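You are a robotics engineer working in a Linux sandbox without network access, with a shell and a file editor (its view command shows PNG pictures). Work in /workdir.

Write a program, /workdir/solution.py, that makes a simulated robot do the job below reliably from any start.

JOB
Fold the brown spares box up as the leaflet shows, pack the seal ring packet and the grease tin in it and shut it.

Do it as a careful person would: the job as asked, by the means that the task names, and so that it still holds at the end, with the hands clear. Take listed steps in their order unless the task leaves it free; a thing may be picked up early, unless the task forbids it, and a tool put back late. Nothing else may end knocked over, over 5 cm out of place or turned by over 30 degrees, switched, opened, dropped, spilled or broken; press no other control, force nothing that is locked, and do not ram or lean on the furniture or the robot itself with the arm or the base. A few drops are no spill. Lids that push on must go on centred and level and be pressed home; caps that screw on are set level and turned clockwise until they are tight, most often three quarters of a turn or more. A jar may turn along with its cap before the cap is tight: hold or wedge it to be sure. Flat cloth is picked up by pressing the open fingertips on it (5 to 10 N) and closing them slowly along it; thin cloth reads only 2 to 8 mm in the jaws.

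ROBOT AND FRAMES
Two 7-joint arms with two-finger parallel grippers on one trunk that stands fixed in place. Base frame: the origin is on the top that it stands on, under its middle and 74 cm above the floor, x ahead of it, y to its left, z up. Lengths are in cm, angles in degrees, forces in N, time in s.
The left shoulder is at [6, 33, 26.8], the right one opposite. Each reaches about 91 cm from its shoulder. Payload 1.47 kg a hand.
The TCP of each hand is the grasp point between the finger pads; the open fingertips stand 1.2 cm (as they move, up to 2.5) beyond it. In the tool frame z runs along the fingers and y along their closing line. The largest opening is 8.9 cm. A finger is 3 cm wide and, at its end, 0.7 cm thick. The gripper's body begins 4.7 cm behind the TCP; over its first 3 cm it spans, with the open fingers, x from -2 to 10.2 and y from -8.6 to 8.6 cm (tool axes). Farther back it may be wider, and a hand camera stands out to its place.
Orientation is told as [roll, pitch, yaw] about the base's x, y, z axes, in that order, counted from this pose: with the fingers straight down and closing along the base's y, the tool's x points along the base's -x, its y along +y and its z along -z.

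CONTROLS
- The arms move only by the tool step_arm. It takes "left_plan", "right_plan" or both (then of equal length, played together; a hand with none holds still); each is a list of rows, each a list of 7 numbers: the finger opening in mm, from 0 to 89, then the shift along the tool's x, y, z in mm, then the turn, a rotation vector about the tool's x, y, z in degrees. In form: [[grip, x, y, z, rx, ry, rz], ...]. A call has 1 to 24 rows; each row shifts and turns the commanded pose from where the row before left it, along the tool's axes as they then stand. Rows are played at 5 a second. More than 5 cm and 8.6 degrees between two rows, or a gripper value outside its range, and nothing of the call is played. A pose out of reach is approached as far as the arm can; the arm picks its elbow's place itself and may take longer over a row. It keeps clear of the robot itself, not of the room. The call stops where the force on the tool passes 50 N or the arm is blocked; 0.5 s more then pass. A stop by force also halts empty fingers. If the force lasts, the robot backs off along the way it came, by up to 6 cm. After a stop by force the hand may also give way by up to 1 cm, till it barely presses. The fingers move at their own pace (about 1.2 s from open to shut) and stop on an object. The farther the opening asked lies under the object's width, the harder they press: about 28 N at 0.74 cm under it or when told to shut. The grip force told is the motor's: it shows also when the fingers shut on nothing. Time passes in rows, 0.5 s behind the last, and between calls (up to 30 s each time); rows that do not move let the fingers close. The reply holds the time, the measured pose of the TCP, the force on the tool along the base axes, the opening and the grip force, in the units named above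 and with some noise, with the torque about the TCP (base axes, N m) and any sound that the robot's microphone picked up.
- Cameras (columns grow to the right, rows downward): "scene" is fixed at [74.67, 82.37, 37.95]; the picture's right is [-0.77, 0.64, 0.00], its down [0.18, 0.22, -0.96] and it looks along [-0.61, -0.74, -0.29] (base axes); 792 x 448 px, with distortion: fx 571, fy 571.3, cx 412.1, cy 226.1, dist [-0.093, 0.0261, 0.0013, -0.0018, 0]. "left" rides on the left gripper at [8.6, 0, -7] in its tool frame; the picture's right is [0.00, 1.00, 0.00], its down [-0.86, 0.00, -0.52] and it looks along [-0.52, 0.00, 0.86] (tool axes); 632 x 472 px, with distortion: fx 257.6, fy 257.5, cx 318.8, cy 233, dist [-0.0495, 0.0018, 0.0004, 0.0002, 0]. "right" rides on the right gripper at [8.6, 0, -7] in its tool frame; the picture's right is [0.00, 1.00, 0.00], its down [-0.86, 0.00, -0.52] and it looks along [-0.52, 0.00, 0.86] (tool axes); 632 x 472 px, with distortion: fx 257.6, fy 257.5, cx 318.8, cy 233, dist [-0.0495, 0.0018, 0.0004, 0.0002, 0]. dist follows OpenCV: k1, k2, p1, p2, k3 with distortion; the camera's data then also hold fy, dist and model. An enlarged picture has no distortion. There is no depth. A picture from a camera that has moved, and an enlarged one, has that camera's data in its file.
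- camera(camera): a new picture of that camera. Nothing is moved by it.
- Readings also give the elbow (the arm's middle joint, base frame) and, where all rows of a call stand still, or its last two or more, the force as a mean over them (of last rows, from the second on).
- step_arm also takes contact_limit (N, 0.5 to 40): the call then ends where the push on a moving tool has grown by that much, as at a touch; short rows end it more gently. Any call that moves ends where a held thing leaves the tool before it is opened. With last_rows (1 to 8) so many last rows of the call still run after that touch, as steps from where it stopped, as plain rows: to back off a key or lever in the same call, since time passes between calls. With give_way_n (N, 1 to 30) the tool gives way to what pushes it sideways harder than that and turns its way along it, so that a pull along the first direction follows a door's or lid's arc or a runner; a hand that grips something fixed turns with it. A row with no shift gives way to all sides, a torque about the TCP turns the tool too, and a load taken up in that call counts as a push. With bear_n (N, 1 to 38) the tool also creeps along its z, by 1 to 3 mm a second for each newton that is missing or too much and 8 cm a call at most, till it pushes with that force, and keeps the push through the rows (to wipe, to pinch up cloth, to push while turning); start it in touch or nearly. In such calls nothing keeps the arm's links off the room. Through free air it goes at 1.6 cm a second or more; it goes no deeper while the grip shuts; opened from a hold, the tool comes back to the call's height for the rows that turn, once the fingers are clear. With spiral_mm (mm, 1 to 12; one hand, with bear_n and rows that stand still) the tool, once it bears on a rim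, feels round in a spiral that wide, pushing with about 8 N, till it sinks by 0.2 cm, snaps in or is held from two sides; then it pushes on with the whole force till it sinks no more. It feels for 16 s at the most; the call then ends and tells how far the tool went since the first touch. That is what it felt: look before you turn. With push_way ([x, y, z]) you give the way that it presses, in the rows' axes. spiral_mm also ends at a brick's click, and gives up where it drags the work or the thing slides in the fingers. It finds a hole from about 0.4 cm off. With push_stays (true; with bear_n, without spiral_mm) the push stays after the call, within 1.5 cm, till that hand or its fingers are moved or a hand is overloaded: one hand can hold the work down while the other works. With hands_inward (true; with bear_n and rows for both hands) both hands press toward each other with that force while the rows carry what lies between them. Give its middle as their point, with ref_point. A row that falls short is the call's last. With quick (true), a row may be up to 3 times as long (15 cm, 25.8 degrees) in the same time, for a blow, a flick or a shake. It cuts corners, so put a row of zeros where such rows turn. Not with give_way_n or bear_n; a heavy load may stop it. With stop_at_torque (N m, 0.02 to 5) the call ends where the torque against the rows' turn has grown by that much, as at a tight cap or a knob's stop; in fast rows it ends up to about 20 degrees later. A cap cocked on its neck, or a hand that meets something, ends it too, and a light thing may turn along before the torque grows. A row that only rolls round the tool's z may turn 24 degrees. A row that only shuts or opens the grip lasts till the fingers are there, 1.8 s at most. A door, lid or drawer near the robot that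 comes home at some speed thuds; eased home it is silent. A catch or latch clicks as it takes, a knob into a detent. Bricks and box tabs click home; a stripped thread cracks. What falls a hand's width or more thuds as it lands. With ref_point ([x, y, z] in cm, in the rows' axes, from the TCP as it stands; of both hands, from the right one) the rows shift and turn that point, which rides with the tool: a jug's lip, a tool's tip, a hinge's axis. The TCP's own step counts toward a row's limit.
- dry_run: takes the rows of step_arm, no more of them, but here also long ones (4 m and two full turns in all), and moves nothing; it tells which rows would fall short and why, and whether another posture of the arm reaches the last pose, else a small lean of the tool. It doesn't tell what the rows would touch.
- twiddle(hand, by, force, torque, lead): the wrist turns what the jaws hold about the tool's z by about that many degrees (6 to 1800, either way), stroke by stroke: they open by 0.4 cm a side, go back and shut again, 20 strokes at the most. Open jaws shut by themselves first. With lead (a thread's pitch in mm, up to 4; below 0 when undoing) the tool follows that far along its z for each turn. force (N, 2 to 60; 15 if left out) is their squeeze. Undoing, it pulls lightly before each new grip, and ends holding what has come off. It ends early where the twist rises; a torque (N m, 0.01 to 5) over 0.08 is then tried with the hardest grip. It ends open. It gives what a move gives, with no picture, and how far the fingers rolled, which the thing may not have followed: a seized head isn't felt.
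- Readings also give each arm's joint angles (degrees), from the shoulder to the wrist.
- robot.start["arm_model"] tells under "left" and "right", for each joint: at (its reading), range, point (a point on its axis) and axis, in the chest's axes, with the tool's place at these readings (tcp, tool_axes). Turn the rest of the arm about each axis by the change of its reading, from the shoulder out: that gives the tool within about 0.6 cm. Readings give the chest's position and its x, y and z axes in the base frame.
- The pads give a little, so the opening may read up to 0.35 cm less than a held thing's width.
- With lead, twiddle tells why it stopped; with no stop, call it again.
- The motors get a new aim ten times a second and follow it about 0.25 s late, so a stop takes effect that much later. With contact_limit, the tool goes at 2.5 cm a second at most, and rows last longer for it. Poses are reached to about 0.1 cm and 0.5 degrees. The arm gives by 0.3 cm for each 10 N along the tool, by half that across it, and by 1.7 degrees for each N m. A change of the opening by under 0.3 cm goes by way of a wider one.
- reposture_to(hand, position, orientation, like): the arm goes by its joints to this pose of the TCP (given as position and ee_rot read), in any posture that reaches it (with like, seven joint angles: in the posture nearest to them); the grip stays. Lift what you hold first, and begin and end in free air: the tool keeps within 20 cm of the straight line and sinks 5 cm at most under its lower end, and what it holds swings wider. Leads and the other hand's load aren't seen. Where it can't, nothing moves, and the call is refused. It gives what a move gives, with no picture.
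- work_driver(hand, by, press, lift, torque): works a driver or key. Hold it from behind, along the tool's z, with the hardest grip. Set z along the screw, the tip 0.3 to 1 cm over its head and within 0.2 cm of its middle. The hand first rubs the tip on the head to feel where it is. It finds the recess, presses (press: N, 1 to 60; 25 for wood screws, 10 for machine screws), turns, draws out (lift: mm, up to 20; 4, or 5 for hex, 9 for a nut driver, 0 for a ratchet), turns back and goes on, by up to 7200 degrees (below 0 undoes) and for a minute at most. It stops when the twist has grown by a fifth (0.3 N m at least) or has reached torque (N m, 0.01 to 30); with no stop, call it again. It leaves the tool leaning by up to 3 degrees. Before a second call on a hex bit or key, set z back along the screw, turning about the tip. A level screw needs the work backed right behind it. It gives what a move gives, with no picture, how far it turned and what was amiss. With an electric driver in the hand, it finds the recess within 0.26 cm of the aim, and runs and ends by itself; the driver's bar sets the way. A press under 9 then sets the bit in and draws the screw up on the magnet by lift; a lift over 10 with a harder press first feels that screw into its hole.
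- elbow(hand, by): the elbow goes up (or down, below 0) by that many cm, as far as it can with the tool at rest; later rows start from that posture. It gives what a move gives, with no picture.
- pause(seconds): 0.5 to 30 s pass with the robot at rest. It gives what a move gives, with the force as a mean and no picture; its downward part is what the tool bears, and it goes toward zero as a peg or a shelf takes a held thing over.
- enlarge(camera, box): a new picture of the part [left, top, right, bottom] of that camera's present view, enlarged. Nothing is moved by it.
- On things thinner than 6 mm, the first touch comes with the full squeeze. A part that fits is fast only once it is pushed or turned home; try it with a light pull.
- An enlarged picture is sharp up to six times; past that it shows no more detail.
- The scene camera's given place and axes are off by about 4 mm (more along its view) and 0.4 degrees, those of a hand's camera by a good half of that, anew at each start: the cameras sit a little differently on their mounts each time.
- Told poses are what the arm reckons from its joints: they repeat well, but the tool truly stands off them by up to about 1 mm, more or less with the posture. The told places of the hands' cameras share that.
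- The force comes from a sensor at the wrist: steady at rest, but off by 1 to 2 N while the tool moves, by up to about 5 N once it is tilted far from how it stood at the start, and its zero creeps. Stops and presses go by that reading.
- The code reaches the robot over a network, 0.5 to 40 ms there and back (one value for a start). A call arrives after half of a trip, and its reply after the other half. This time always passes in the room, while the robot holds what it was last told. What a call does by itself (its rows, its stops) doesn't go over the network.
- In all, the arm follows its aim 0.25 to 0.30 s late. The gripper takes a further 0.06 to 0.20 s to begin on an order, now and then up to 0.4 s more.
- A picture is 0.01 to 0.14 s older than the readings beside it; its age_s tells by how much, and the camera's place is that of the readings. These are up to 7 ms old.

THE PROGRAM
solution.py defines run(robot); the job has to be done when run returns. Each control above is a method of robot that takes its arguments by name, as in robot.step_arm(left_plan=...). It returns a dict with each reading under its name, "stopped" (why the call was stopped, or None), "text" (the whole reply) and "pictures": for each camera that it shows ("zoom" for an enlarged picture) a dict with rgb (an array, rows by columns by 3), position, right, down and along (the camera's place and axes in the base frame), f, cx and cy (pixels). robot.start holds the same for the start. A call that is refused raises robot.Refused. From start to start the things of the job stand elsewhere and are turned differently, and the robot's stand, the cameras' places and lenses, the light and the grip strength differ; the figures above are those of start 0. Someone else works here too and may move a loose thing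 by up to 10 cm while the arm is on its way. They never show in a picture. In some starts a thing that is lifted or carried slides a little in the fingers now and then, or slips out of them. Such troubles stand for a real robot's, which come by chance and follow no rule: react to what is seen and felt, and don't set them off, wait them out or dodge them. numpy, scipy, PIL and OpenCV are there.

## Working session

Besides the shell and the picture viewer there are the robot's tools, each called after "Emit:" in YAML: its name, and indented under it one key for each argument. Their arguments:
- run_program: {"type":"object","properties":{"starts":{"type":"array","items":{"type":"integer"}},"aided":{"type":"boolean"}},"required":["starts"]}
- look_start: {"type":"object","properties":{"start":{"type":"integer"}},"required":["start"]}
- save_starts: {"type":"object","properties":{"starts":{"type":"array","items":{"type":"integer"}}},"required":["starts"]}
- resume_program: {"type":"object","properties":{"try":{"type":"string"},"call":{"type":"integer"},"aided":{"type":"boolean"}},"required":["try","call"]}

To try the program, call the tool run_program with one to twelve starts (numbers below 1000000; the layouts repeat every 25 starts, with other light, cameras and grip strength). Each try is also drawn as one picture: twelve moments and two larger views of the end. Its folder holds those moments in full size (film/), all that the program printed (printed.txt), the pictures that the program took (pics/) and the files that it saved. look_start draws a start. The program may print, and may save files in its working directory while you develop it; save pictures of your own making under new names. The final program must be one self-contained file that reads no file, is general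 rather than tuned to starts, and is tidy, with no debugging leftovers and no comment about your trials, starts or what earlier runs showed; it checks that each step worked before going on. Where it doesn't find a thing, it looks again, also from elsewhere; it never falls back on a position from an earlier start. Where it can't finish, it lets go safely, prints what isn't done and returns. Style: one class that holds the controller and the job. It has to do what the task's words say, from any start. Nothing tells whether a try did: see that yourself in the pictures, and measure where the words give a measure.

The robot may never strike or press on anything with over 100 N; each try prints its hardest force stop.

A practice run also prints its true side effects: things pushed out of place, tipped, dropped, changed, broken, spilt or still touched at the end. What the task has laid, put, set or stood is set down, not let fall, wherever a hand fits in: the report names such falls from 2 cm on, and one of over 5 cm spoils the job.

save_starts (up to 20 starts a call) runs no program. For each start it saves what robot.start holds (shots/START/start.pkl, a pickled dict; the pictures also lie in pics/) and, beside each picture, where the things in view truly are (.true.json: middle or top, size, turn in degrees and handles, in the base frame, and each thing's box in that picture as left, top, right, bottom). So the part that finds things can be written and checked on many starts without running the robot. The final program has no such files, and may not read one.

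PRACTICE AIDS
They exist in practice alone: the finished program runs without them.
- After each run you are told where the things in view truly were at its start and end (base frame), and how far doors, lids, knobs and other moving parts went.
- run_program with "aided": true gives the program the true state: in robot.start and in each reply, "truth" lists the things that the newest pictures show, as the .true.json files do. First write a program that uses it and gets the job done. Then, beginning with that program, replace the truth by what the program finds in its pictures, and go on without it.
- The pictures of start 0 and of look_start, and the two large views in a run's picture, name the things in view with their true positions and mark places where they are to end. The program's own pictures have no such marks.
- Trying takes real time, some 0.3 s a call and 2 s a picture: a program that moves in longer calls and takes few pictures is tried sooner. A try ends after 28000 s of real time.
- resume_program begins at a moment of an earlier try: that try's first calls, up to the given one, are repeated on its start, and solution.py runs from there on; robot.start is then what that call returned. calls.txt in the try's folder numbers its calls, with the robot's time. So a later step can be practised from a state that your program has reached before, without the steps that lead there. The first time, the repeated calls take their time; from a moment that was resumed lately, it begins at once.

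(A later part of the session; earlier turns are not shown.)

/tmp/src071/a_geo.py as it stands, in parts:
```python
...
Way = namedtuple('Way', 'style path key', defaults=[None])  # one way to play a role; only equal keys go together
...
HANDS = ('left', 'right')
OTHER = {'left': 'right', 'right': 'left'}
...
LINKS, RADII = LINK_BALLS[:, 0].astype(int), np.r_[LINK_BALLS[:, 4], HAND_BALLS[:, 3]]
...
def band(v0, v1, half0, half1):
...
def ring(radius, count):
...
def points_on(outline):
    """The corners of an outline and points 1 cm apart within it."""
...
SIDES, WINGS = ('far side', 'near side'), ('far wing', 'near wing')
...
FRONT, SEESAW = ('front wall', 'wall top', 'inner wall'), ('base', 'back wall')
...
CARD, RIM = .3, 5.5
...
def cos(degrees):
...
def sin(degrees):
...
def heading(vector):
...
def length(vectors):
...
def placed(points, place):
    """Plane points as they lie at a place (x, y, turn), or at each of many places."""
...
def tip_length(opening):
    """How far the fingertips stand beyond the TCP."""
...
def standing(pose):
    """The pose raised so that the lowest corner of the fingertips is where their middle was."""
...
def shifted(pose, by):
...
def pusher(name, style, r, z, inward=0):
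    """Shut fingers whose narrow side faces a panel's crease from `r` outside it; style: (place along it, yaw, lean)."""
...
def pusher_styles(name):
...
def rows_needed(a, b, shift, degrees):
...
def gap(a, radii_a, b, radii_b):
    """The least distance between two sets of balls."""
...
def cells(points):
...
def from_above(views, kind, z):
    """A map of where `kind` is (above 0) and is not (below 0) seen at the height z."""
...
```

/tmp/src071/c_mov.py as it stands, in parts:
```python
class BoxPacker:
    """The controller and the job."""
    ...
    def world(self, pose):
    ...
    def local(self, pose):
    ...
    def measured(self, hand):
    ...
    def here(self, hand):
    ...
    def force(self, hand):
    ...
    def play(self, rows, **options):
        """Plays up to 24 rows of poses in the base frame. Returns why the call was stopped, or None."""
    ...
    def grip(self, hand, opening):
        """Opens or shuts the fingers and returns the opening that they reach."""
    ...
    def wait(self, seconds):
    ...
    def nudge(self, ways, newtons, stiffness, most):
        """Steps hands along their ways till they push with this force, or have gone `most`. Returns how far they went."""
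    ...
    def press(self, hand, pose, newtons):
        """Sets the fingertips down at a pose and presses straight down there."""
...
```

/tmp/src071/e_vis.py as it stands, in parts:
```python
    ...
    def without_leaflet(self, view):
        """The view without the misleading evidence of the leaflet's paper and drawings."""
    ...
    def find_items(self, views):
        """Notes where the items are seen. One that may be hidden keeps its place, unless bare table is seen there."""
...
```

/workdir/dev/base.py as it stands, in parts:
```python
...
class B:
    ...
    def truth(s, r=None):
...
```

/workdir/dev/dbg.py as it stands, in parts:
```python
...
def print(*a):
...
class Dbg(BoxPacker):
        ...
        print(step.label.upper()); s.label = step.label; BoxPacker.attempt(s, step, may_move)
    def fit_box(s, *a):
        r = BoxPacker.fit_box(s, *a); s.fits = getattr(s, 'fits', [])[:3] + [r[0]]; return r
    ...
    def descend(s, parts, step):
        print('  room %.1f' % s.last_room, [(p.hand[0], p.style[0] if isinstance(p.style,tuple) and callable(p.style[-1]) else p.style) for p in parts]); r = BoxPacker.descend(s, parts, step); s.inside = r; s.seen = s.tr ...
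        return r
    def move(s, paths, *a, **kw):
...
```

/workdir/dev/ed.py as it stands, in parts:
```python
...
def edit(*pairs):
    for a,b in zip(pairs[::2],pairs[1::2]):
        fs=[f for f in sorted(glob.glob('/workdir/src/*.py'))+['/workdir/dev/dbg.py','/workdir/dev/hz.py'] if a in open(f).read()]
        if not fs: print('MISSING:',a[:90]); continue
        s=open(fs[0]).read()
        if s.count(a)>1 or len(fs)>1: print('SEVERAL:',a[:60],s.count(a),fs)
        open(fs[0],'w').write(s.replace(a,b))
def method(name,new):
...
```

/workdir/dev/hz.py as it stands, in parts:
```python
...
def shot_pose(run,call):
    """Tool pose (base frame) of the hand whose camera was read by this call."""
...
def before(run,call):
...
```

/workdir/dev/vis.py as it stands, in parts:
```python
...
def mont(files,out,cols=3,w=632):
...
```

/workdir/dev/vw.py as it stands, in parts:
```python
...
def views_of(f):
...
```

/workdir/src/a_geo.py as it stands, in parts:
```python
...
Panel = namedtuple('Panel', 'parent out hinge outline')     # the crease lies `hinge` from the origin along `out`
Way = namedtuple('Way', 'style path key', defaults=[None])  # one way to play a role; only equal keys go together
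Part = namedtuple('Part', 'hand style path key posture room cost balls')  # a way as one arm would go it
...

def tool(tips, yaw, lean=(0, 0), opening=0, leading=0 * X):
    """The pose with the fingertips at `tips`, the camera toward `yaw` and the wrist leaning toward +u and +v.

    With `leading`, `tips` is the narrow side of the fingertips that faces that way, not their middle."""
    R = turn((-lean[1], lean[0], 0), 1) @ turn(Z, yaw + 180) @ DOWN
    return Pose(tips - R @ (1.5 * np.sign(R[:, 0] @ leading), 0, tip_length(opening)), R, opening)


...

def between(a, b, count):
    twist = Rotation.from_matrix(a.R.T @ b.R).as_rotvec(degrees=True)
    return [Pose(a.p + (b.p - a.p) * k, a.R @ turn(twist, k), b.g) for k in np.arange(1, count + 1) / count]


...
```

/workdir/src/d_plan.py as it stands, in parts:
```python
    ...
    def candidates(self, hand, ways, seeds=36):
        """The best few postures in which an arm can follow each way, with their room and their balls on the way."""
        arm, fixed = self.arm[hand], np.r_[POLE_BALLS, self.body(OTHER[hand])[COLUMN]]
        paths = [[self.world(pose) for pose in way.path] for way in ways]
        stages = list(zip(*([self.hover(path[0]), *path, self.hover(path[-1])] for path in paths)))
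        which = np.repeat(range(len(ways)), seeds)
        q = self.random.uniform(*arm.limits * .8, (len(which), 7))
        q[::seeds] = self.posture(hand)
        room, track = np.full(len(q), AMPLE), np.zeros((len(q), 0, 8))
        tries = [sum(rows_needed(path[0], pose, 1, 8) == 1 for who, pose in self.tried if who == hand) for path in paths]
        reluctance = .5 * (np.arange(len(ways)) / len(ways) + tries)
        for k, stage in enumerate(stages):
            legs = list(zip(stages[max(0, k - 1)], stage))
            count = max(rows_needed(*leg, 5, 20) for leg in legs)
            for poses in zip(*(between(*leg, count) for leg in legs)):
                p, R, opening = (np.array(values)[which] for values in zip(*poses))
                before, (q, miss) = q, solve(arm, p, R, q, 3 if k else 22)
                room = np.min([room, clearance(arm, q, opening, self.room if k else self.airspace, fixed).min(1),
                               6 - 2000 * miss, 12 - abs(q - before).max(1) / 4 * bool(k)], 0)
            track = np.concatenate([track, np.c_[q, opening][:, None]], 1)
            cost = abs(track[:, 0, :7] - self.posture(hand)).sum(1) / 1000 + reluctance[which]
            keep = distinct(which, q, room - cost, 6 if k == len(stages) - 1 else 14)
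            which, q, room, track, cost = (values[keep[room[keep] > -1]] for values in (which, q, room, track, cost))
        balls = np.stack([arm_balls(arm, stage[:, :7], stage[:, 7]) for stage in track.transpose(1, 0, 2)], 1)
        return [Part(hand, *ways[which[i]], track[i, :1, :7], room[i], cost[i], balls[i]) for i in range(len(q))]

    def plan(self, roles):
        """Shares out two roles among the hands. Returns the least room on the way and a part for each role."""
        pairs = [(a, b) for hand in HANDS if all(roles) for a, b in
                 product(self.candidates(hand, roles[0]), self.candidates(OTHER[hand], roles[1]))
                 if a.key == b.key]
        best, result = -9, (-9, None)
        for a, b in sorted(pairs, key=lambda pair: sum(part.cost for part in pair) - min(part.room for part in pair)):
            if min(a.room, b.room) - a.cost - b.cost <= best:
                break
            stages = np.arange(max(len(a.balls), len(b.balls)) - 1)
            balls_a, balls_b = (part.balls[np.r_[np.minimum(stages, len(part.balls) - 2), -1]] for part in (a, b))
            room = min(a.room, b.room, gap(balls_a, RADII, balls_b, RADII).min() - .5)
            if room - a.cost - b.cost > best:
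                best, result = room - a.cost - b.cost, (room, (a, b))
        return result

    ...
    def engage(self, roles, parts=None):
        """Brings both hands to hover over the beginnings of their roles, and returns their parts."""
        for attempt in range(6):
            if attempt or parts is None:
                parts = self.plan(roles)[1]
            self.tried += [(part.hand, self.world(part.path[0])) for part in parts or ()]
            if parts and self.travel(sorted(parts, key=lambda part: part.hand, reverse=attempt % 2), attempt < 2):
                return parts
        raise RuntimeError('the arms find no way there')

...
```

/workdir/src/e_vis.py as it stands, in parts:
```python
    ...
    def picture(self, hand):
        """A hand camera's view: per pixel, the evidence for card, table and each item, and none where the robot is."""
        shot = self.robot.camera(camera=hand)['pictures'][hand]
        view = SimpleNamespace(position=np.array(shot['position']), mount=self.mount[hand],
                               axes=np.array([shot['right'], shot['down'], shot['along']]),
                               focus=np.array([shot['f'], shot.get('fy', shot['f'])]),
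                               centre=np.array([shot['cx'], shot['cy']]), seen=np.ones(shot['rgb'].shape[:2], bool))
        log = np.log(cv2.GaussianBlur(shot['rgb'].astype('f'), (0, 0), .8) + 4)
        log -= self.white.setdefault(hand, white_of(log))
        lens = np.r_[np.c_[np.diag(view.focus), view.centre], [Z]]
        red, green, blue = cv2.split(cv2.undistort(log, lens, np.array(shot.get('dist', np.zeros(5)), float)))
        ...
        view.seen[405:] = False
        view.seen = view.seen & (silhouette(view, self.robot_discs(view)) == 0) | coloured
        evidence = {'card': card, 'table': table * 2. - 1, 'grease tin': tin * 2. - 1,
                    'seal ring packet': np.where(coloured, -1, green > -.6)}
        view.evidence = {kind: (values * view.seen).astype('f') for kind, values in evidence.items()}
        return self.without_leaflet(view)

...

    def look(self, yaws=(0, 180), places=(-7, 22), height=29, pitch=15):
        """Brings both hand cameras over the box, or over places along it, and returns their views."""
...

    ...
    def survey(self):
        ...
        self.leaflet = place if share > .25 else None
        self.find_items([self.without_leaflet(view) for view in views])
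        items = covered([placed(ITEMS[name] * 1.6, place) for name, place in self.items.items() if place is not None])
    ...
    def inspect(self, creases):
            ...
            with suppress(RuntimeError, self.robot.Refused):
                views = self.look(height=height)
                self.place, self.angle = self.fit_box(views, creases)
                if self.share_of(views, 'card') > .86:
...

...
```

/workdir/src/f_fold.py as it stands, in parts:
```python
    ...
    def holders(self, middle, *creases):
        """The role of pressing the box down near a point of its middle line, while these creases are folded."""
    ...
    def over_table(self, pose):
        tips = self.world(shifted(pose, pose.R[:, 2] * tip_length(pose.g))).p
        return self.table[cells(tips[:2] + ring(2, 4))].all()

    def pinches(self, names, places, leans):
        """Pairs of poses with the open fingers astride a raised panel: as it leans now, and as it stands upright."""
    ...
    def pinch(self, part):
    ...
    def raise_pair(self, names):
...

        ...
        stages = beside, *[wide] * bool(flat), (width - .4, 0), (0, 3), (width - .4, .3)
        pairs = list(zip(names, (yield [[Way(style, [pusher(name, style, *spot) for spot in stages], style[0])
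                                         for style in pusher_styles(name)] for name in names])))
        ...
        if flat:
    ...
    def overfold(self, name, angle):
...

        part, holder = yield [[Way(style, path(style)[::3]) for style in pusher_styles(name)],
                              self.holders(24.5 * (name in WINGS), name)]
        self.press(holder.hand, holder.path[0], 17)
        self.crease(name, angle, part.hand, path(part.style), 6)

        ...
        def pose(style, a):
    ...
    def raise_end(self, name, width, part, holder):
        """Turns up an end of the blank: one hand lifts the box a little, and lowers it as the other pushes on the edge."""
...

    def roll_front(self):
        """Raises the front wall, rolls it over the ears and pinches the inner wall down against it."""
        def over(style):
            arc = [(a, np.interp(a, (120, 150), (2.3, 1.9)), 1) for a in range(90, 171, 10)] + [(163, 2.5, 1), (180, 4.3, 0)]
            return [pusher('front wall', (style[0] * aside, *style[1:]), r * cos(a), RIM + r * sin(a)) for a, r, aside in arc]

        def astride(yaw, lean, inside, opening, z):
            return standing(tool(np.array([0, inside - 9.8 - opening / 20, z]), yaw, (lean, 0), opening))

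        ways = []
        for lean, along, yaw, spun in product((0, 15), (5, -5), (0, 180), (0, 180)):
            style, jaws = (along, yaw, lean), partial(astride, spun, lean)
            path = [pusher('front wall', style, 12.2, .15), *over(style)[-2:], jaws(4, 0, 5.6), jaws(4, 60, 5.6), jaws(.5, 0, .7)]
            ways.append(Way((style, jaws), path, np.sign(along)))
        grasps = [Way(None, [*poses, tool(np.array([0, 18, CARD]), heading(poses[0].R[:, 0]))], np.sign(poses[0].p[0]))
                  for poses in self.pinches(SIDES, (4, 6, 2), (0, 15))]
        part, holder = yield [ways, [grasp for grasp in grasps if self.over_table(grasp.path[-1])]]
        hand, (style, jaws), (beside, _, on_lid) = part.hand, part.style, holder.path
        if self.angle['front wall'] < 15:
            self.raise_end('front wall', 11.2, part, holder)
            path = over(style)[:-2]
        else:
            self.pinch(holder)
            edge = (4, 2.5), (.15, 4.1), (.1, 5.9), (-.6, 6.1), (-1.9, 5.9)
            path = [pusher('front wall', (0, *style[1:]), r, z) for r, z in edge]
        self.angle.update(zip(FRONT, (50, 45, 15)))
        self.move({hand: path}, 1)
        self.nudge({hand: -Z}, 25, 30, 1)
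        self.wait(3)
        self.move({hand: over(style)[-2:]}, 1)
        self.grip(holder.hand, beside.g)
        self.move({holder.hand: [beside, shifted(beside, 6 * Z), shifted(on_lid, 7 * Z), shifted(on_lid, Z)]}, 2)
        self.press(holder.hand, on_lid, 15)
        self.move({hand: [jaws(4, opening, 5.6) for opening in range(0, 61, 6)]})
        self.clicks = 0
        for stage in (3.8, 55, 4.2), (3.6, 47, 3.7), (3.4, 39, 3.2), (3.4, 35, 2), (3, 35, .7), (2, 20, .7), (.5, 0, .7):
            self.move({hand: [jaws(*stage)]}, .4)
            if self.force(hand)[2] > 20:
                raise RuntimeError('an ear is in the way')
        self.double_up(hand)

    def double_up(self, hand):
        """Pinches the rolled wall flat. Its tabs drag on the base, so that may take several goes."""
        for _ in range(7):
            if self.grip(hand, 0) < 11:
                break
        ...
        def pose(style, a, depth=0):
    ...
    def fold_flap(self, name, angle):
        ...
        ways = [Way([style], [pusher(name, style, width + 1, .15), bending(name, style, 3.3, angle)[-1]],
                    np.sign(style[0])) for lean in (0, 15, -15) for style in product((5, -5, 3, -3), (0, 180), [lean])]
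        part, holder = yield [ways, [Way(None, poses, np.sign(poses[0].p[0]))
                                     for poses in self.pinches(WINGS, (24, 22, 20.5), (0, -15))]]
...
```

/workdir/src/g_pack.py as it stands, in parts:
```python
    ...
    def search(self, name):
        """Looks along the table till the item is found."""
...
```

```bash
cd /workdir && cat > /tmp/q2.py <<'E'
exec(open('dev/hz.py').read())
import re
rows=[]
for d in sorted(glob.glob('runs/069_*')+glob.glob('runs/07[13]_*')):
    run=d[5:]; L=open(d+'/log.txt').read().splitlines(); lab=None
    for i,l in enumerate(L):
        m=re.match(r'FOLD THE (FAR|NEAR) (SIDE|WING)$',l)
        if m: lab=(m[1]+' '+m[2]).lower()
        elif l.startswith(('FOLD','RAISE','SQU')): lab=None
        m=re.match(r"  room \S+ \[\('(.)', \(([-\d.]+), (\d+), ([-\d]+)\)\), \('(.)', None",l)
        if lab and m and L[i+1].startswith('     .'):
            n=int(L[i+1].split()[1]); b=before(run,n)
            try: P=dict(shot_pose(run,c) for c in (n-2,n-1))
            except KeyError: continue
            h=b.local(P['left' if m[5]=='l' else 'right']); tip=h.p+h.R[:,2]*2.42
            j=next(k for k in range(i+1,len(L)) if not L[k].startswith(('     .','   STOP')))
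            last=[x for x in L[i+1:j] if x.startswith('     .')]
            f=lambda s:np.array(re.findall(r'\[([^\]]*)\]',s)[-1].split(),float)
            rows.append((lab[-4:],round(abs(float(m[2])-tip[1]),1),lab[0],round(tip[0]),(f(last[-1])-f(last[0]))[2].round(1)))
for kind in 'side','wing':
    print(kind,' '.join('%s%s%d:%.0f'%(r[1],r[2],r[3],abs(r[4])) for r in sorted(rows) if r[0]==kind))
E
python3 /tmp/q2.py
```

```text
side 0.9n1:1 0.9n1:0 3.0n0:0 4.5n2:1 4.5n2:2 4.6n2:1 4.6n2:2 5.0n1:0 5.1n1:1 6.8n2:1 7.0f0:0 7.0n0:0 7.0n0:0 7.1n2:1 7.1n2:1 7.1n2:1 9.1f0:1 9.1f1:10 10.3f0:0 10.4f0:0 10.4f0:1 10.4f0:1 10.4f0:1 10.4n2:1 10.4n2:1 10.5f0:1 10.5f0:1 10.5f0:1 10.5f0:0 10.5f0:0 10.5f0:0 10.5n0:1 10.5n2:1 10.6f0:1 10.6f0:0 10.6f0:0 10.6f0:1 10.6f0:1 10.6n0:1 10.6n0:1 10.6n0:1 10.6n2:2 10.6n2:2 10.7f0:0 10.7f0:0 10.7n2:2 12.2f0:1 12.5f0:1 12.6f0:1 12.6f1:11 12.6f1:11 12.6f1:11
wing 2.9f-2:0 3.5n1:0 3.5n1:0 3.9n2:0 3.9n2:0 4.0n2:1 4.1n0:0 4.1n2:0 4.1n2:0 4.2n2:0 4.4n0:0 4.4n2:4 5.3f-2:0 5.9n1:0 5.9n1:0 6.0n1:1 6.0n1:0 6.0n1:1 6.1n1:0 6.1n1:0 6.2n1:0 6.3f0:0 6.3f0:0 6.8n2:8 6.9f0:0 6.9n0:1 7.0f0:1 7.0f0:0 7.0n2:1 7.0n2:5 7.0n2:7 7.1f0:0 7.1n2:1 7.9f-2:0 8.8f0:1 8.8f0:1 8.9f0:0 8.9f0:0 8.9f0:0 8.9f0:0 8.9f0:1 8.9f0:1 9.0f0:0 9.1f0:1 9.1f0:0 9.1f0:1
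```

```bash
cd /workdir && dev/f 073_start63 "FOLD THE NEAR BACK" 1 16 | cut -c1-150; sed -n '258,281p' runs/073_start63/calls.txt | awk '{printf "%s:%s:%s ", $1,$2,substr($4,1,3)}'; dev/pc 073_start63 4 400 262 263 270 271 273 274 289 290 2>&1 | tail -1
```

```text
FOLD THE NEAR BACK EAR
  room 1.7 [(r, (((8.0), 0), 0, 135)), (l)]
270 l[-1. 0.5 1.9] fS=88 fFE=90 [0.8 0.3 -0.7]
271 l[-2.7 -0.8 8.4] [0.9 0.3 -0.7]
272 l[-1.5 -1.4 9.9] [0.9 0.3 -0.7]
273 l[-2.2 -2.2 13.7] [0.9 0.3 -0.7]
274 l[-1.6 1.4 10.7] [0.9 0.3 -0.7]
275 l[-0.7 0.9 12.5] [0.9 0.3 -0.7]
277 l[-0.9 0.5 12.4] r[0.8 0.9 0.4] nS=74 nBE=167 [0.8 0.3 -0.7]
279 l[-0.8 0.1 12.4] r[0. 0. 0.1] nBE=96 [0.8 0.3 -0.7]
   BUMP 287 leaflet [-1.3 -6.4 0. -0.6] reposture_to right [63.6 -28. -37.8 114.7 35.6 57.2 -146.6] [52.7 -27.6 -28.3 126.3 -4. 90.9 -145.2]
  #290 t489 [21.2 2.1 174.] err [-0.3 -0.1 0.3] fS=80/86 nS=76/74 nBE=96/96
SQUARE THE SIDES
  room 2.8 [(l), (r)]
303 l[-0.1 -0.1 -0.4] g41.0 [0.3 0.1 -0.3]
304 l[-0.2 -0.1 -0.4] g2.9 fS=90 [0.5 -0. 0.2]
258:436.8:cam 259:440.1:ste 260:442.7:rep 261:445.1:rep 262:447.9:rep 263:450.1:rep 264:451.2:rep 265:451.3:cam 266:451.3:cam 267:454.4:ste 268:454.4:cam 269:454.5:cam 270:455.7:ste 271:456.4:ste 272:457.2:ste 273:457.9:ste 274:458.7:ste 275:459.4:ste 276:464.8:ste 277:465.9:ste 278:469.4:pau 279:471.6:ste 280:473.1:ste 281:475.1:ste KeyError: 262
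```

```bash
cd /workdir && dev/pc 073_start63 4 400 257 258 265 266 268 269 289 290 2>&1 | tail -1
```

```text
(no output)
```

View /tmp/a.png

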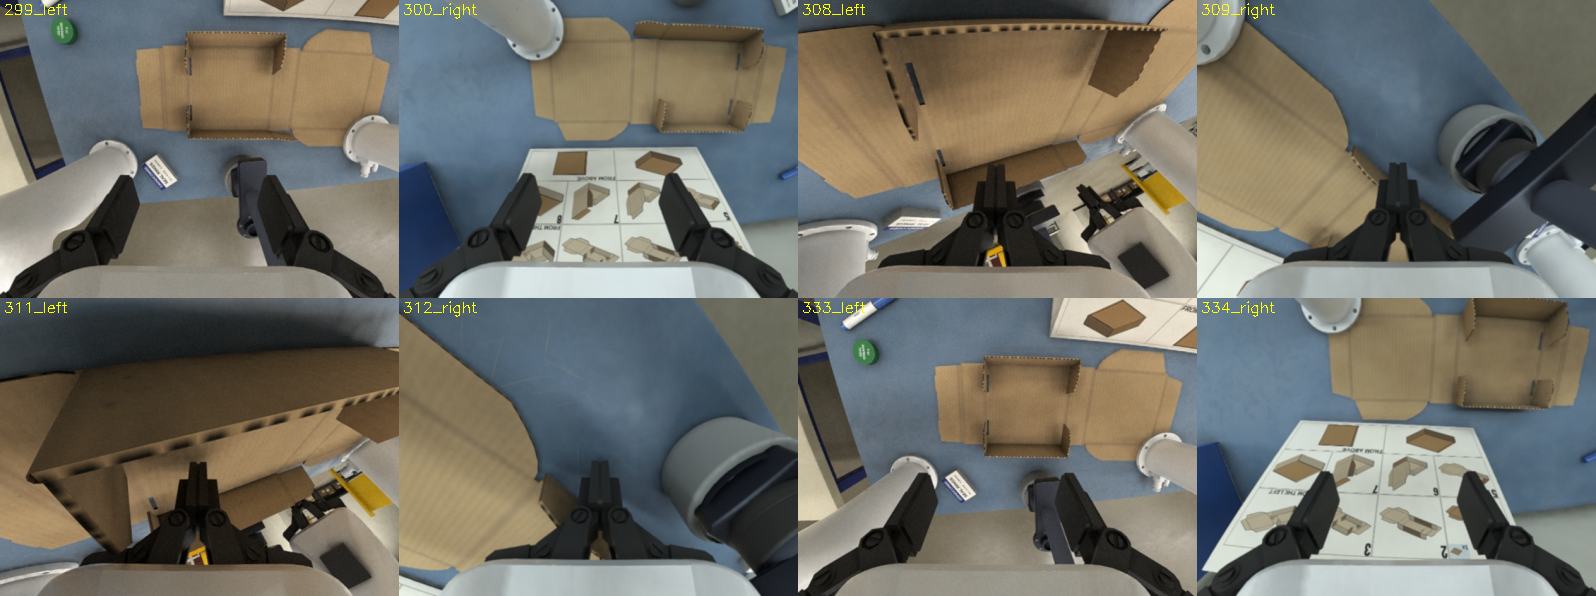

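```bash
cd /workdir && cat > /tmp/e.py <<'E'
exec(open('dev/ed.py').read())
edit("defaults=[None])  # one way to play a role; only equal keys go together","defaults=[0])     # one way to play a role; like keys go together best",
'''        pairs = [(a, b) for hand in HANDS if all(roles) for a, b in
                 product(self.candidates(hand, roles[0]), self.candidates(OTHER[hand], roles[1]))
                 if a.key == b.key]
        best, result = -9, (-9, None)
        for a, b in sorted(pairs, key=lambda pair: sum(part.cost for part in pair) - min(part.room for part in pair)):
            if min(a.room, b.room) - a.cost - b.cost <= best:
''','''        pairs = [(a.cost + b.cost + (a.key - b.key) ** 2, min(a.room, b.room), a, b) for hand in HANDS if all(roles)
                 for a, b in product(self.candidates(hand, roles[0]), self.candidates(OTHER[hand], roles[1]))]
        best, result = -5, (-9, None)
        for cost, room, a, b in sorted(pairs, key=lambda pair: pair[0] - pair[1]):
            if room - cost <= best:
''',
'''            room = min(a.room, b.room, gap(balls_a, RADII, balls_b, RADII).min() - .5)
            if room - a.cost - b.cost > best:
                best, result = room - a.cost - b.cost, (room, (a, b))
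''','''            room = min(room, gap(balls_a, RADII, balls_b, RADII).min() - .5)
            if room - cost > best:
                best, result = room - cost, (room, (a, b))
''',
"for spot in stages], style[0])","for spot in stages], 2 * style[0])",
"path, np.sign(along)))","path, 2 * np.sign(along)))",
"heading(poses[0].R[:, 0]))], np.sign(poses[0].p[0]))","heading(poses[0].R[:, 0]))], 2 * np.sign(poses[0].p[0]))",
"                    np.sign(style[0])) for lean","                    2 * np.sign(style[0])) for lean",
"[Way(None, poses, np.sign(poses[0].p[0]))","[Way(None, poses, 2 * np.sign(poses[0].p[0]))",
'''        part, holder = yield [[Way(style, path(style)[::3]) for style in pusher_styles(name)],
                              self.holders(24.5 * (name in WINGS), name)]
        self.press(holder.hand, holder.path[0], 17)
''','''        holders = self.holders(24.5 * (name in WINGS), name)
        part, holder = yield [[Way(style, path(style)[::3], style[0] / 10) for style in pusher_styles(name)],
                              [way._replace(key=tips_of(way.path[0])[1] / 10) for way in holders]]
        self.press(holder.hand, holder.path[0], 20)
''',
'''        tips = self.world(shifted(pose, pose.R[:, 2] * tip_length(pose.g))).p
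        return self.table[cells(tips[:2] + ring(2, 4))].all()
''','''        return self.table[cells(tips_of(self.world(pose))[:2] + ring(2, 4))].all()
''',
'''def tool(tips, yaw,''','''def tips_of(pose):
    return pose.p + pose.R[:, 2] * tip_length(pose.g)


def tool(tips, yaw,''',
"tries = [sum(rows_needed(path[0], pose, 1, 8) == 1 for who, pose in self.tried if who == hand) for path in paths]",
"tries = [sum(rows_needed(way.path[0], pose, 1, 8) == 1 for who, pose in self.tried if who == hand) for way in ways]",
"(part.hand, self.world(part.path[0])) for part in parts or ()","(part.hand, part.path[0]) for part in parts or ()",
# leaflet
'''        evidence = {'card': card, 'table': table * 2. - 1, 'grease tin': tin * 2. - 1,
                    'seal ring packet': np.where(coloured, -1, green > -.6)}
''','''        paper = ~coloured & (green > -.6)
        evidence = {'card': card, 'table': table * 2. - 1, 'grease tin': tin * 2. - 1,
                    'seal ring packet': paper - 1. * coloured, 'leaflet': paper - 1. * table}
''',
'''                views = self.look(height=height)
''','''                views = self.follow_leaflet(self.look(height=height))
''',
'''    def look(self, yaws''','''    def follow_leaflet(self, views):
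        """Finds the leaflet anew if its paper no longer meets the table where it did. Returns the views without it."""
        if self.leaflet is not None:
            paper, points = from_above(views, 'leaflet', 0) * self.table, points_on(band(-2.6, 2.6, 24.6, 24.6))
            expected = np.where((points[:, 1] > 0) & (abs(points[:, 0]) < 21), 1, -1)
            shifts = np.array(list(product(range(-11, 12), range(-11, 12), range(-12, 13, 2))))
            agreement = np.minimum(paper[cells(placed(points, self.leaflet + shifts))] * expected, .05).sum(1)
            self.leaflet = self.leaflet + shifts[(agreement - abs(shifts) @ (.7, .7, .5) - 8 * shifts.any(1)).argmax()]
        return [self.without_leaflet(view) for view in views]

    def look(self, yaws''',
"self.find_items([self.without_leaflet(view) for view in views])","self.find_items(self.follow_leaflet(views))",
'''def between(a, b, count):''','''def astride_front(style, outside, z, opening, tilt=0):
    """Open fingers astride the front wall, the outer one so far outside it and at that height; style: (yaw, lean)."""
    tips = (0, -9.8 - outside, z) + opening / 20 * (cos(tilt) * Y + sin(tilt) * Z)
    return standing(tool(tips, style[0], (style[1], -tilt), opening))


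def between(a, b, count):''')
method('move','''    def move(self, paths, pace=4.5, jolted=False, **options):
        """Moves the hands in step through their poses, `pace` cm a row. Returns whether a touch ended the move.

        If a jolt on the hand that holds the work down stops the move, that hand presses again and it goes on, once."""
        rows = [self.aim]
        holding = {hand: [self.here(hand)] for hand in HANDS if hand not in paths and self.force(hand)[2] > 8}
        for k in range(max(map(len, paths.values()))):
            legs = {hand: (rows[-1][hand], self.world(path[min(k, len(path) - 1)])) for hand, path in paths.items()}
            count = max(rows_needed(*leg, pace, 8) for leg in legs.values())
            rows += [dict(zip(legs, poses)) for poses in zip(*(between(*leg, count) for leg in legs.values()))]
        for first in range(1, len(rows), 24):
            stop = self.play(rows[first:first + 24], **options) or ''
            jolt = not jolted and 'its limit' in stop and any(hand in stop for hand in holding)
            if jolt:
                self.move(holding, .3)
            if jolt or 'held thing' in stop and not self.carrying:
                rest = rows[min(first + int(re.search(r'\\d+', stop)[0]), len(rows) - 1):]
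                return self.move({hand: [self.local(row[hand]) for row in rest] for hand in paths}, pace, jolted or jolt,
                                 **options)
            if stop and 'contact_limit' in options and 'held thing' not in stop:
                return True
            if stop:
                raise RuntimeError(stop)
            if any(length(self.measured(hand).p - self.aim[hand].p) > 1 + length(self.force(hand)) / 10 for hand in paths):
                raise RuntimeError('an arm fell short')
        return False
''')
method('roll_front','''    def roll_front(self):
        """Raises the front wall, rolls it over the ears and pinches the inner wall down against it."""
        def over(style):
            arc = [(a, np.interp(a, (120, 150), (2.3, 1.9)), 1) for a in range(90, 171, 10)] + [(163, 2.5, 1), (180, 4.3, 0)]
            return [pusher('front wall', (style[0] * aside, *style[1:]), r * cos(a), RIM + r * sin(a)) for a, r, aside in arc]

        if 'wall top' in self.creased:
            return (yield from self.catch_front())
        ways = []
        for lean, along, yaw, spun in product((0, 15), (5, -5), (0, 180), (0, 180)):
            style, jaws = (along, yaw, lean), partial(astride_front, (spun, lean))
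            path = [pusher('front wall', style, 12.2, .15), *over(style)[-2:], jaws(-4, 5.6, 0), jaws(2, 5.6, 60), jaws(-.5, .7, 0)]
            ways.append(Way((style, jaws), path, 2 * np.sign(along)))
        grasps = [Way(None, [*poses, tool(np.array([0, 18, CARD]), heading(poses[0].R[:, 0]))], 2 * np.sign(poses[0].p[0]))
                  for poses in self.pinches(SIDES, (4, 6, 2), (0, 15))]
        part, holder = yield [ways, [grasp for grasp in grasps if self.over_table(grasp.path[-1])]]
        hand, (style, jaws), (beside, _, on_lid) = part.hand, part.style, holder.path
        if self.angle['front wall'] < 15:
            self.raise_end('front wall', 11.2, part, holder)
            path = over(style)[:-2]
        else:
            self.pinch(holder)
            edge = (4, 2.5), (.15, 4.1), (.1, 5.9), (-.6, 6.1), (-1.9, 5.9)
            path = [pusher('front wall', (0, *style[1:]), r, z) for r, z in edge]
        self.angle.update(zip(FRONT, (50, 45, 15)))
        self.move({hand: path}, 1)
        self.nudge({hand: -Z}, 25, 30, 1)
        self.wait(3)
        self.creased.add('wall top')
        self.move({hand: over(style)[-2:]}, 1)
        self.grip(holder.hand, beside.g)
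        self.move({holder.hand: [beside, shifted(beside, 6 * Z), shifted(on_lid, 7 * Z), shifted(on_lid, Z)]}, 2)
        self.press(holder.hand, on_lid, 15)
        self.move({hand: [jaws(opening / 10 - 4, 5.6, opening) for opening in range(0, 61, 6)]})
        self.tuck_front(hand, jaws, (1.7, 4.2, 55), (1.1, 3.7, 47))

    def catch_front(self):
        """Takes a front wall that has sprung back half rolled between the open fingers, and rolls it on."""
        stages = (5.7, 1.4, 89, 45), (.1, 4, 89, 45), (.1, 4, 64, 45), (.1, 4.1, 54, 30), (.1, 4.1, 47, 15), (-.5, .7, 0)
        styles = [partial(astride_front, style) for style in product((0, 180), (0, 15, -15))]
        part, holder = yield [[Way(jaws, [jaws(*stage) for stage in stages]) for jaws in styles], self.holders(20, *FRONT)]
        self.press(holder.hand, holder.path[0], 15)
        self.move({part.hand: part.path[:1]}, .6)
        self.tuck_front(part.hand, part.style, *stages[1:-1], (.3, 3.8, 42))

    def tuck_front(self, hand, jaws, *first):
        """Bends the inner wall down with the inner finger, while the outer one keeps the front wall up."""
        self.clicks = 0
        for stage in *first, (.5, 3.2, 39), (.1, 2, 35), (.5, .7, 35), (0, .7, 20), (-.5, .7, 0):
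            self.move({hand: [jaws(*stage)]}, .4)
            if self.force(hand)[2] > 20:
                raise RuntimeError('an ear is in the way')
        self.double_up(hand)
''')
E
python3 /tmp/e.py; sed -i "s/p.style\[0\] if isinstance(p.style,tuple) and callable(p.style\[-1\]) else p.style/p.style[0] if isinstance(p.style,tuple) and callable(p.style[-1]) else getattr(p.style,'args',p.style)/" dev/dbg.py
python3 - <<'E'
s=open('/workdir/dev/dbg.py').read()
s=s.replace("    def fit_box(s, *a):","""    def follow_leaflet(s, v):
        a = s.leaflet; r = BoxPacker.follow_leaflet(s, v)
        if a is not None and (s.leaflet != a).any(): print('  leaflet err?', s.leaflet - a)
        return r
    def fit_box(s, *a):""")
open('/workdir/dev/dbg.py','w').write(s)
E
cat dev/it.py | head -30; bash dev/mk 2 runs/073_start60/s305.st
```

```text
import sys; sys.path.insert(0,'/workdir/dev')
from vw import *
# item finding on stored views
res={n:[] for n in ITEMS}; bad=[]
for r in sys.argv[2:]:
    fs=sorted(glob.glob(f'{r}/v*.vw'),key=lambda f:int(re.findall(r'v(\d+)\.vw',f)[0]))[::int(sys.argv[1])]
    for f in fs:
        b,vs,V=views_of(f)
        for n in ITEMS:
            if n not in b.truth: continue
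            c=np.array(b.truth[n]['centre']); p=b.find_item(vs,n)
            vis=any(v.seen[int(np.clip(q[1],0,471)),int(np.clip(q[0],0,631))] and 15<q[0]<617 and 15<q[1]<400 for v in vs for q in [project(v,c)])
            e=np.nan if p is None else length(p[:2]-c[:2]); res[n].append((vis,e))
            if e>.6 or vis and p is None: bad.append((f[5:],n[0],round(e,1)))
for n,a in res.items():
    a=np.array(a); e=a[:,1]; print(n,len(a),'visible',a[:,0].sum(),'found',(e>=0).sum(),'err',np.nanpercentile(e,[50,90,99]).round(2).tolist())
print(*['%s:%s:%s'%x for x in bad])
```

Emit:
resume_program:
  try: "073_start60"
  call: 305
  aided: true

```text
start 60: the program ran to its end; ended at 635 s after 88 calls; force stops 1, the hardest at 50 N; side effects: none; picture: runs/074_start60/film.png
truly, at the start (base frame, cm): brown spares box middle [23.7, 7.5, 0.2], turned 1.0 degrees; seal ring packet middle [24.5, -26.1, 0.9], turned 120.0 degrees; brown spares box inside top [23.7, 7.7, 0.3], turned 1.0 degrees; grease tin middle [11.6, -23.1, 0.9], turned -118.0 degrees; brown spares box right side middle [35.6, 7.7, 0.2], turned to 0.0 degrees (shut 90.0, open 0.0); brown spares box right front ear middle [35.7, -4.6, 0.2], turned to -0.0 degrees (shut 90.0, open 0.0); brown spares box right back ear middle [35.4, 19.9, 0.2], turned to 0.0 degrees (shut 90.0, open 0.0); brown spares box front wall middle [23.9, -4.8, 0.2], turned to -0.0 degrees (shut 90.0, open 0.0); brown spares box wall top middle [23.9, -7.8, 0.2], turned to -0.0 degrees (shut 90.0, open 0.0); brown spares box inner wall middle [24.0, -10.7, 0.2], turned to -0.0 degrees (shut 90.0, open 0.0); brown spares box back wall middle [23.6, 19.8, 0.2], turned to -0.0 degrees (shut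 90.0, open 0.0)
truly, at the end (base frame, cm): brown spares box middle [23.7, 4.9, 0.2], turned 2.0 degrees; seal ring packet middle [24.5, -26.1, 0.9], turned 120.0 degrees; brown spares box inside top [23.7, 5.1, 0.3], turned 2.0 degrees; grease tin middle [11.6, -23.1, 0.9], turned -118.0 degrees; brown spares box wall top middle [24.0, -4.4, 5.5], turned to 76.4 degrees (shut 90.0, open 0.0); brown spares box left front ear middle [17.7, -4.6, 2.9], turned to 89.6 degrees (shut 90.0, open 0.0); brown spares box inner wall middle [24.0, -4.1, 3.0], turned to 102.6 degrees (shut 90.0, open 0.0); brown spares box front wall middle [24.0, -4.8, 2.8], turned to 89.6 degrees (shut 90.0, open 0.0); brown spares box left side middle [14.5, 4.6, 2.8], turned to 88.5 degrees (shut 90.0, open 0.0); brown spares box right front ear middle [30.3, -4.2, 2.9], turned to 89.6 degrees (shut 90.0, open 0.0); brown spares box lid middle [22.9, 29.0, 0.2], turned to -0.0 degrees (shut 90.0, open 0.0); brown spares box right back ear middle [29.7, 14.3, 2.9], turned to 92.7 degrees (shut 90.0, open 0.0); brown spares box left back ear middle [17.1, 13.7, 2.9], turned to 96.5 degrees (shut 90.0, open 0.0); brown spares box right side middle [32.9, 5.2, 2.8], turned to 88.6 degrees (shut 90.0, open 0.0); brown spares box back wall middle [23.3, 17.2, 0.2], turned to 0.0 degrees (shut 90.0, open 0.0); brown spares box right lid wing middle [33.7, 29.7, 0.2], turned to 0.3 degrees (shut 90.0, open 0.0)
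truly, parts that move: brown spares box right side turns from 90 (shut) to 0 (open) degrees: 0 at the start, 0 to 143.7 on the way, 88.6 at the end; brown spares box right front ear turns from 90 (shut) to 0 (open) degrees: -0 at the start, -20.6 to 152 on the way, 89.6 at the end; brown spares box right back ear turns from 90 (shut) to 0 (open) degrees: 0 at the start, -20.6 to 163.2 on the way, 92.7 at the end; brown spares box front wall turns from 90 (shut) to 0 (open) degrees: -0 at the start, -0 to 90.7 on the way, 89.6 at the end; brown spares box wall top turns from 90 (shut) to 0 (open) degrees: -0 at the start, -0 to 103.8 on the way, 76.4 at the end; brown spares box inner wall turns from 90 (shut) to 0 (open) degrees: -0 at the start, -0 to 108.7 on the way, 102.6 at the end; brown spares box back wall turns from 90 (shut) to 0 (open) degrees: -0 at the start, -5.4 to 1 on the way, 0 at the end; brown spares box right lid wing turns from 90 (shut) to 0 (open) degrees: 0 at the start, 0 to 0.4 on the way, 0.3 at the end
```

```bash
cd /workdir && dev/f 074_start60 "ROLL THE FRONT" 2 40 | cut -c1-150; grep -n "leaflet err" runs/074_start60/log.txt; cat dev/vw.py
```

```text
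ROLL THE FRONT WALL OVER
  room 2.8 [(r, ((0, 15),)), (l)]
355 l[0. 0. 1.9] [0.3 0.1 0.2]
356 l[-1.3 0.1 9.7] [0.3 0.1 0.2]
357 l[-2. -0.1 13.6] [0.3 0.1 0.2]
358 l[-1.1 2. 16.8] [0.3 0.1 0.2]
359 l[-0.4 1.7 14.2] [0.3 0.1 0.2]
360 l[-0.5 1.9 13.9] r[0.3 -0.1 -0.1] g88.9 [0.3 0.1 0.2]
361 l[-0.7 1.8 13.9] r[-1.1 -2.2 -0.1] g88.9 FW=85 [0.3 0.1 0.2]
362 l[-0.7 2. 14.2] r[-0.1 -1.7 -0.2] g64.2 WT=54 nFE=96 [0.3 0.1 0.2]
363 l[-0.8 1.1 13.4] r[-1.1 -1.7 -0.3] g54.7 [0.3 0.1 0.2]
364 l[-0.4 1. 13.8] r[-0.3 -0.7 2.] g46.7 WT=61 IW=37 fFE=90 [0.3 0.1 0.2]
   STOP 365 step_arm stopped in row 3 (right hand): the held thing left the tool; the commanded pose is now the measured one l[0.3 -0.3 2.4]z3.0 r[-1.
366 l[0.5 0.1 2.3] r[0.1 1.5 1.6] g42.6 WT=76 IW=47 fS=88 nS=88 nFE=89 [0.3 0.2 0.2]
366 l[0.5 0.1 2.3] r[0.1 1.5 1.6] g42.6 [0.3 0.2 0.2]
367 l[0.1 -1.5 1.9] r[-0.4 3.3 0.9] g39.9 FW=87 WT=78 IW=55 [0.3 0.1 0.2]
368 l[0.5 -0.6 2.] r[-1.4 1.1 0.4] g35.3 WT=87 IW=57 [0.3 -0. 0.2]
   STOP 369 step_arm stopped in row 4 (right hand): the held thing left the tool; the commanded pose is now the measured one l[0.2 -0.5 0.8]z3.0 r[-0.
   STOP 370 step_arm stopped in row 3 (right hand): the held thing left the tool; the commanded pose is now the measured one l[0. -0.3 -0.1]z3.1 r[-0.
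371 r[-0.1 0.9 0.5] g35.7 WT=95 IW=55 [0.2 -0.5 -0.4]
371 r[-0.1 0.9 0.5] g35.7 [0.2 -0.5 -0.4]
371 r[-0.1 0.9 0.5] g35.7 [0.2 -0.5 -0.4]
372 r[-0.5 -0.9 1.3] g25.8 IW=67 fS=90 nS=90 [0.2 -0.3 -0.4]
373 r[-0.2 1.9 1.5] g24.3 WT=89 IW=74 [0.2 -0.6 -0.4]
374 r[-0.1 1.7 1.4] g23.9 [0.2 -0.6 -0.4]
375 r[-0.4 -0.6 -0.1] g29.6 WT=92 IW=66 [0.2 -0.9 -0.4]
376 r[-1.3 -0.9 1.5] g22.0 WT=84 IW=81 [0.2 -0.5 -0.4]
377 r[0. 1.2 0.1] g26.2 WT=86 IW=74 [0.2 -0.7 -0.4]
378 r[-0.5 -0.9 1.8] g20.5 WT=80 IW=87 [0.2 -0.5 -0.4]
379 r[-0.3 1. 0.6] g24.7 WT=84 IW=79 [0.2 -0.6 -0.4]
380 r[-0.6 -1.2 0.9] g18.2 FW=89 WT=76 IW=94 [0.2 -0.4 -0.4]
381 r[-0.2 0.5 -0.3] g23.2 WT=80 IW=85 [0.2 -0.6 -0.4]
382 r[-0.7 -1.9 2.8] g14.1 WT=70 IW=104 [0.2 -0.2 -0.4]
383 r[-0.2 0.3 -0.6] g17.5 [0.2 -0.2 -0.4]
384 r[0.2 -0.3 -0.8] g9.5 IW=109 [0.1 -0. -0.4]
385 r[0. 0.2 -0.6] g9.5 [0.1 -0. -0.4]
  #393 t635 [23.6 4.9 2.1] err [-0.1 -0.1 0.4] FW=90/90 WT=90/76 IW=90/103 fS=90/89 nS=86/88 nFE=90/90
END t635 real 116 cpu 7
import sys; sys.path.insert(0,'/workdir/dev')
from hz import *
def views_of(f):
    V=pickle.loads(zlib.decompress(open(f,'rb').read())); b=load(re.sub(r'v(\d+)\.vw',r's\1.st',f)); post=dict(b.__dict__); b.__dict__.update({k:v for k,v in V['prior'].items() if v is not None and k!='white'})
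    vs=[]
    for h,s in zip(HANDS,V['shots']):
        s['rgb']=cv2.imdecode(s['rgb'],1); b.robot=SimpleNamespace(camera=lambda camera:{'pictures':{h:s}}); vs.append(b.picture(h)); vs[-1].rgb=s['rgb']
        vs[-1].und=cv2.undistort(s['rgb'],np.r_[np.c_[np.diag(vs[-1].focus),vs[-1].centre],[Z]],np.array(s['dist'],float))
    return b,vs,V
if __name__=='__main__':
    from vis import mont
    ims=[]
    for f in sys.argv[3:]:
        b,vs,V=views_of(f)
        for v in vs:
            im=v.und[:,:,::-1].copy()
            for m,c in ((v.evidence['card']>0,(0,255,0)),(~v.seen,(255,0,255))):
                cv2.drawContours(im,cv2.findContours(m.astype('u1'),cv2.RETR_LIST,cv2.CHAIN_APPROX_NONE)[0],-1,c,1)
            ims.append(im[:380,40:-40])
    mont(ims,'/tmp/a.png',int(sys.argv[1]),int(sys.argv[2]))
```

```bash
cd /workdir && cat > /tmp/e.py <<'E'
exec(open('dev/ed.py').read())
edit('''            if jolt:
                self.move(holding, .3)
            if jolt or 'held thing' in stop and not self.carrying:
''','''            if jolt or 'held thing' in stop and not self.carrying:
                if holding:
                    self.move(holding, .3)
''','''        for _ in range(7):
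            if self.grip(hand, 0) < 11''','''        for _ in range(9):
            if self.grip(hand, 0) < 11''')
E
python3 /tmp/e.py; cat > dev/lf.py <<'E'
import sys; sys.path.insert(0,'/workdir/dev')
from vw import *
for r in sys.argv[1:]:
    fs=sorted(glob.glob(f'{r}/v*.vw'),key=lambda f:int(re.findall(r'v(\d+)\.vw',f)[0])); L=None; out=[]; t=0
    for f in fs:
        b,vs,V=views_of(f)
        if b.leaflet is None: continue
        if L is None: out.append(str(b.leaflet))
        L=b.leaflet=b.leaflet if L is None else L
        t=time.time(); b.follow_leaflet(vs); t=time.time()-t
        if (b.leaflet!=L).any():
            T=b.truth.get('leaflet'); true=np.r_[placed(np.array([[0,-9.6]]),np.r_[T['centre'][:2],T['yaw']])[0],T['yaw']%360] if T else np.nan
            out.append('%s%s err%s'%(f.split('/')[-1][1:-3],b.leaflet-L,b.leaflet-true))
        L=b.leaflet
    print(r[5:],*out,'%.2fs'%t,flush=True)
E
python3 dev/lf.py runs/073_start{59,61,63,66} > /tmp/f0.txt & python3 dev/lf.py runs/073_start{67,60} runs/071_start{29,31,39} > /tmp/f2.txt; wait; cat /tmp/f0.txt /tmp/f2.txt | cut -c1-400
```

```text
073_start59 [ 38.   -8.5 270. ] 128[1. 0. 2.] err[ 0.1 -0.1  0. ] 0.08s
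073_start61 [ 34.5 -10.5 266. ] 0.08s
073_start63 [ 34. -19. 264.] 290[-1. -5. -2.] err[0.2 0.5 0. ] 0.09s
073_start66 [ 40.5  -9.5 270. ] 0.08s
073_start67 [ 34.5 -23.5 266. ] 0.08s
073_start60 [-10.5  10.   90. ] 0.08s
071_start29 [-9.5 18.5 84. ] 0.08s
071_start31 [-6.5 10.  90. ] 0.08s
071_start39 [-12.5  21.   98. ] 0.09s
```

```bash
cd /workdir && grep camera runs/067_start24/calls.txt | awk '{printf "%s ",$1}'; python3 - <<'E'
import sys,glob; sys.path.insert(0,'/workdir/dev'); from vis import mont
p=sorted(glob.glob('/workdir/runs/067_start24/pics/*.png')); print([x.split('/')[-1] for x in p])
mont(p[-4:]+['/workdir/shots/13/pics/000_scene.png','/workdir/shots/17/pics/000_scene.png'],'/tmp/a.png',3,520)
E
```

```text
8 9 18 19 ['000_left.png', '000_right.png', '000_scene.png', '010_left.png', '011_right.png', '023_left.png', '024_right.png']
```

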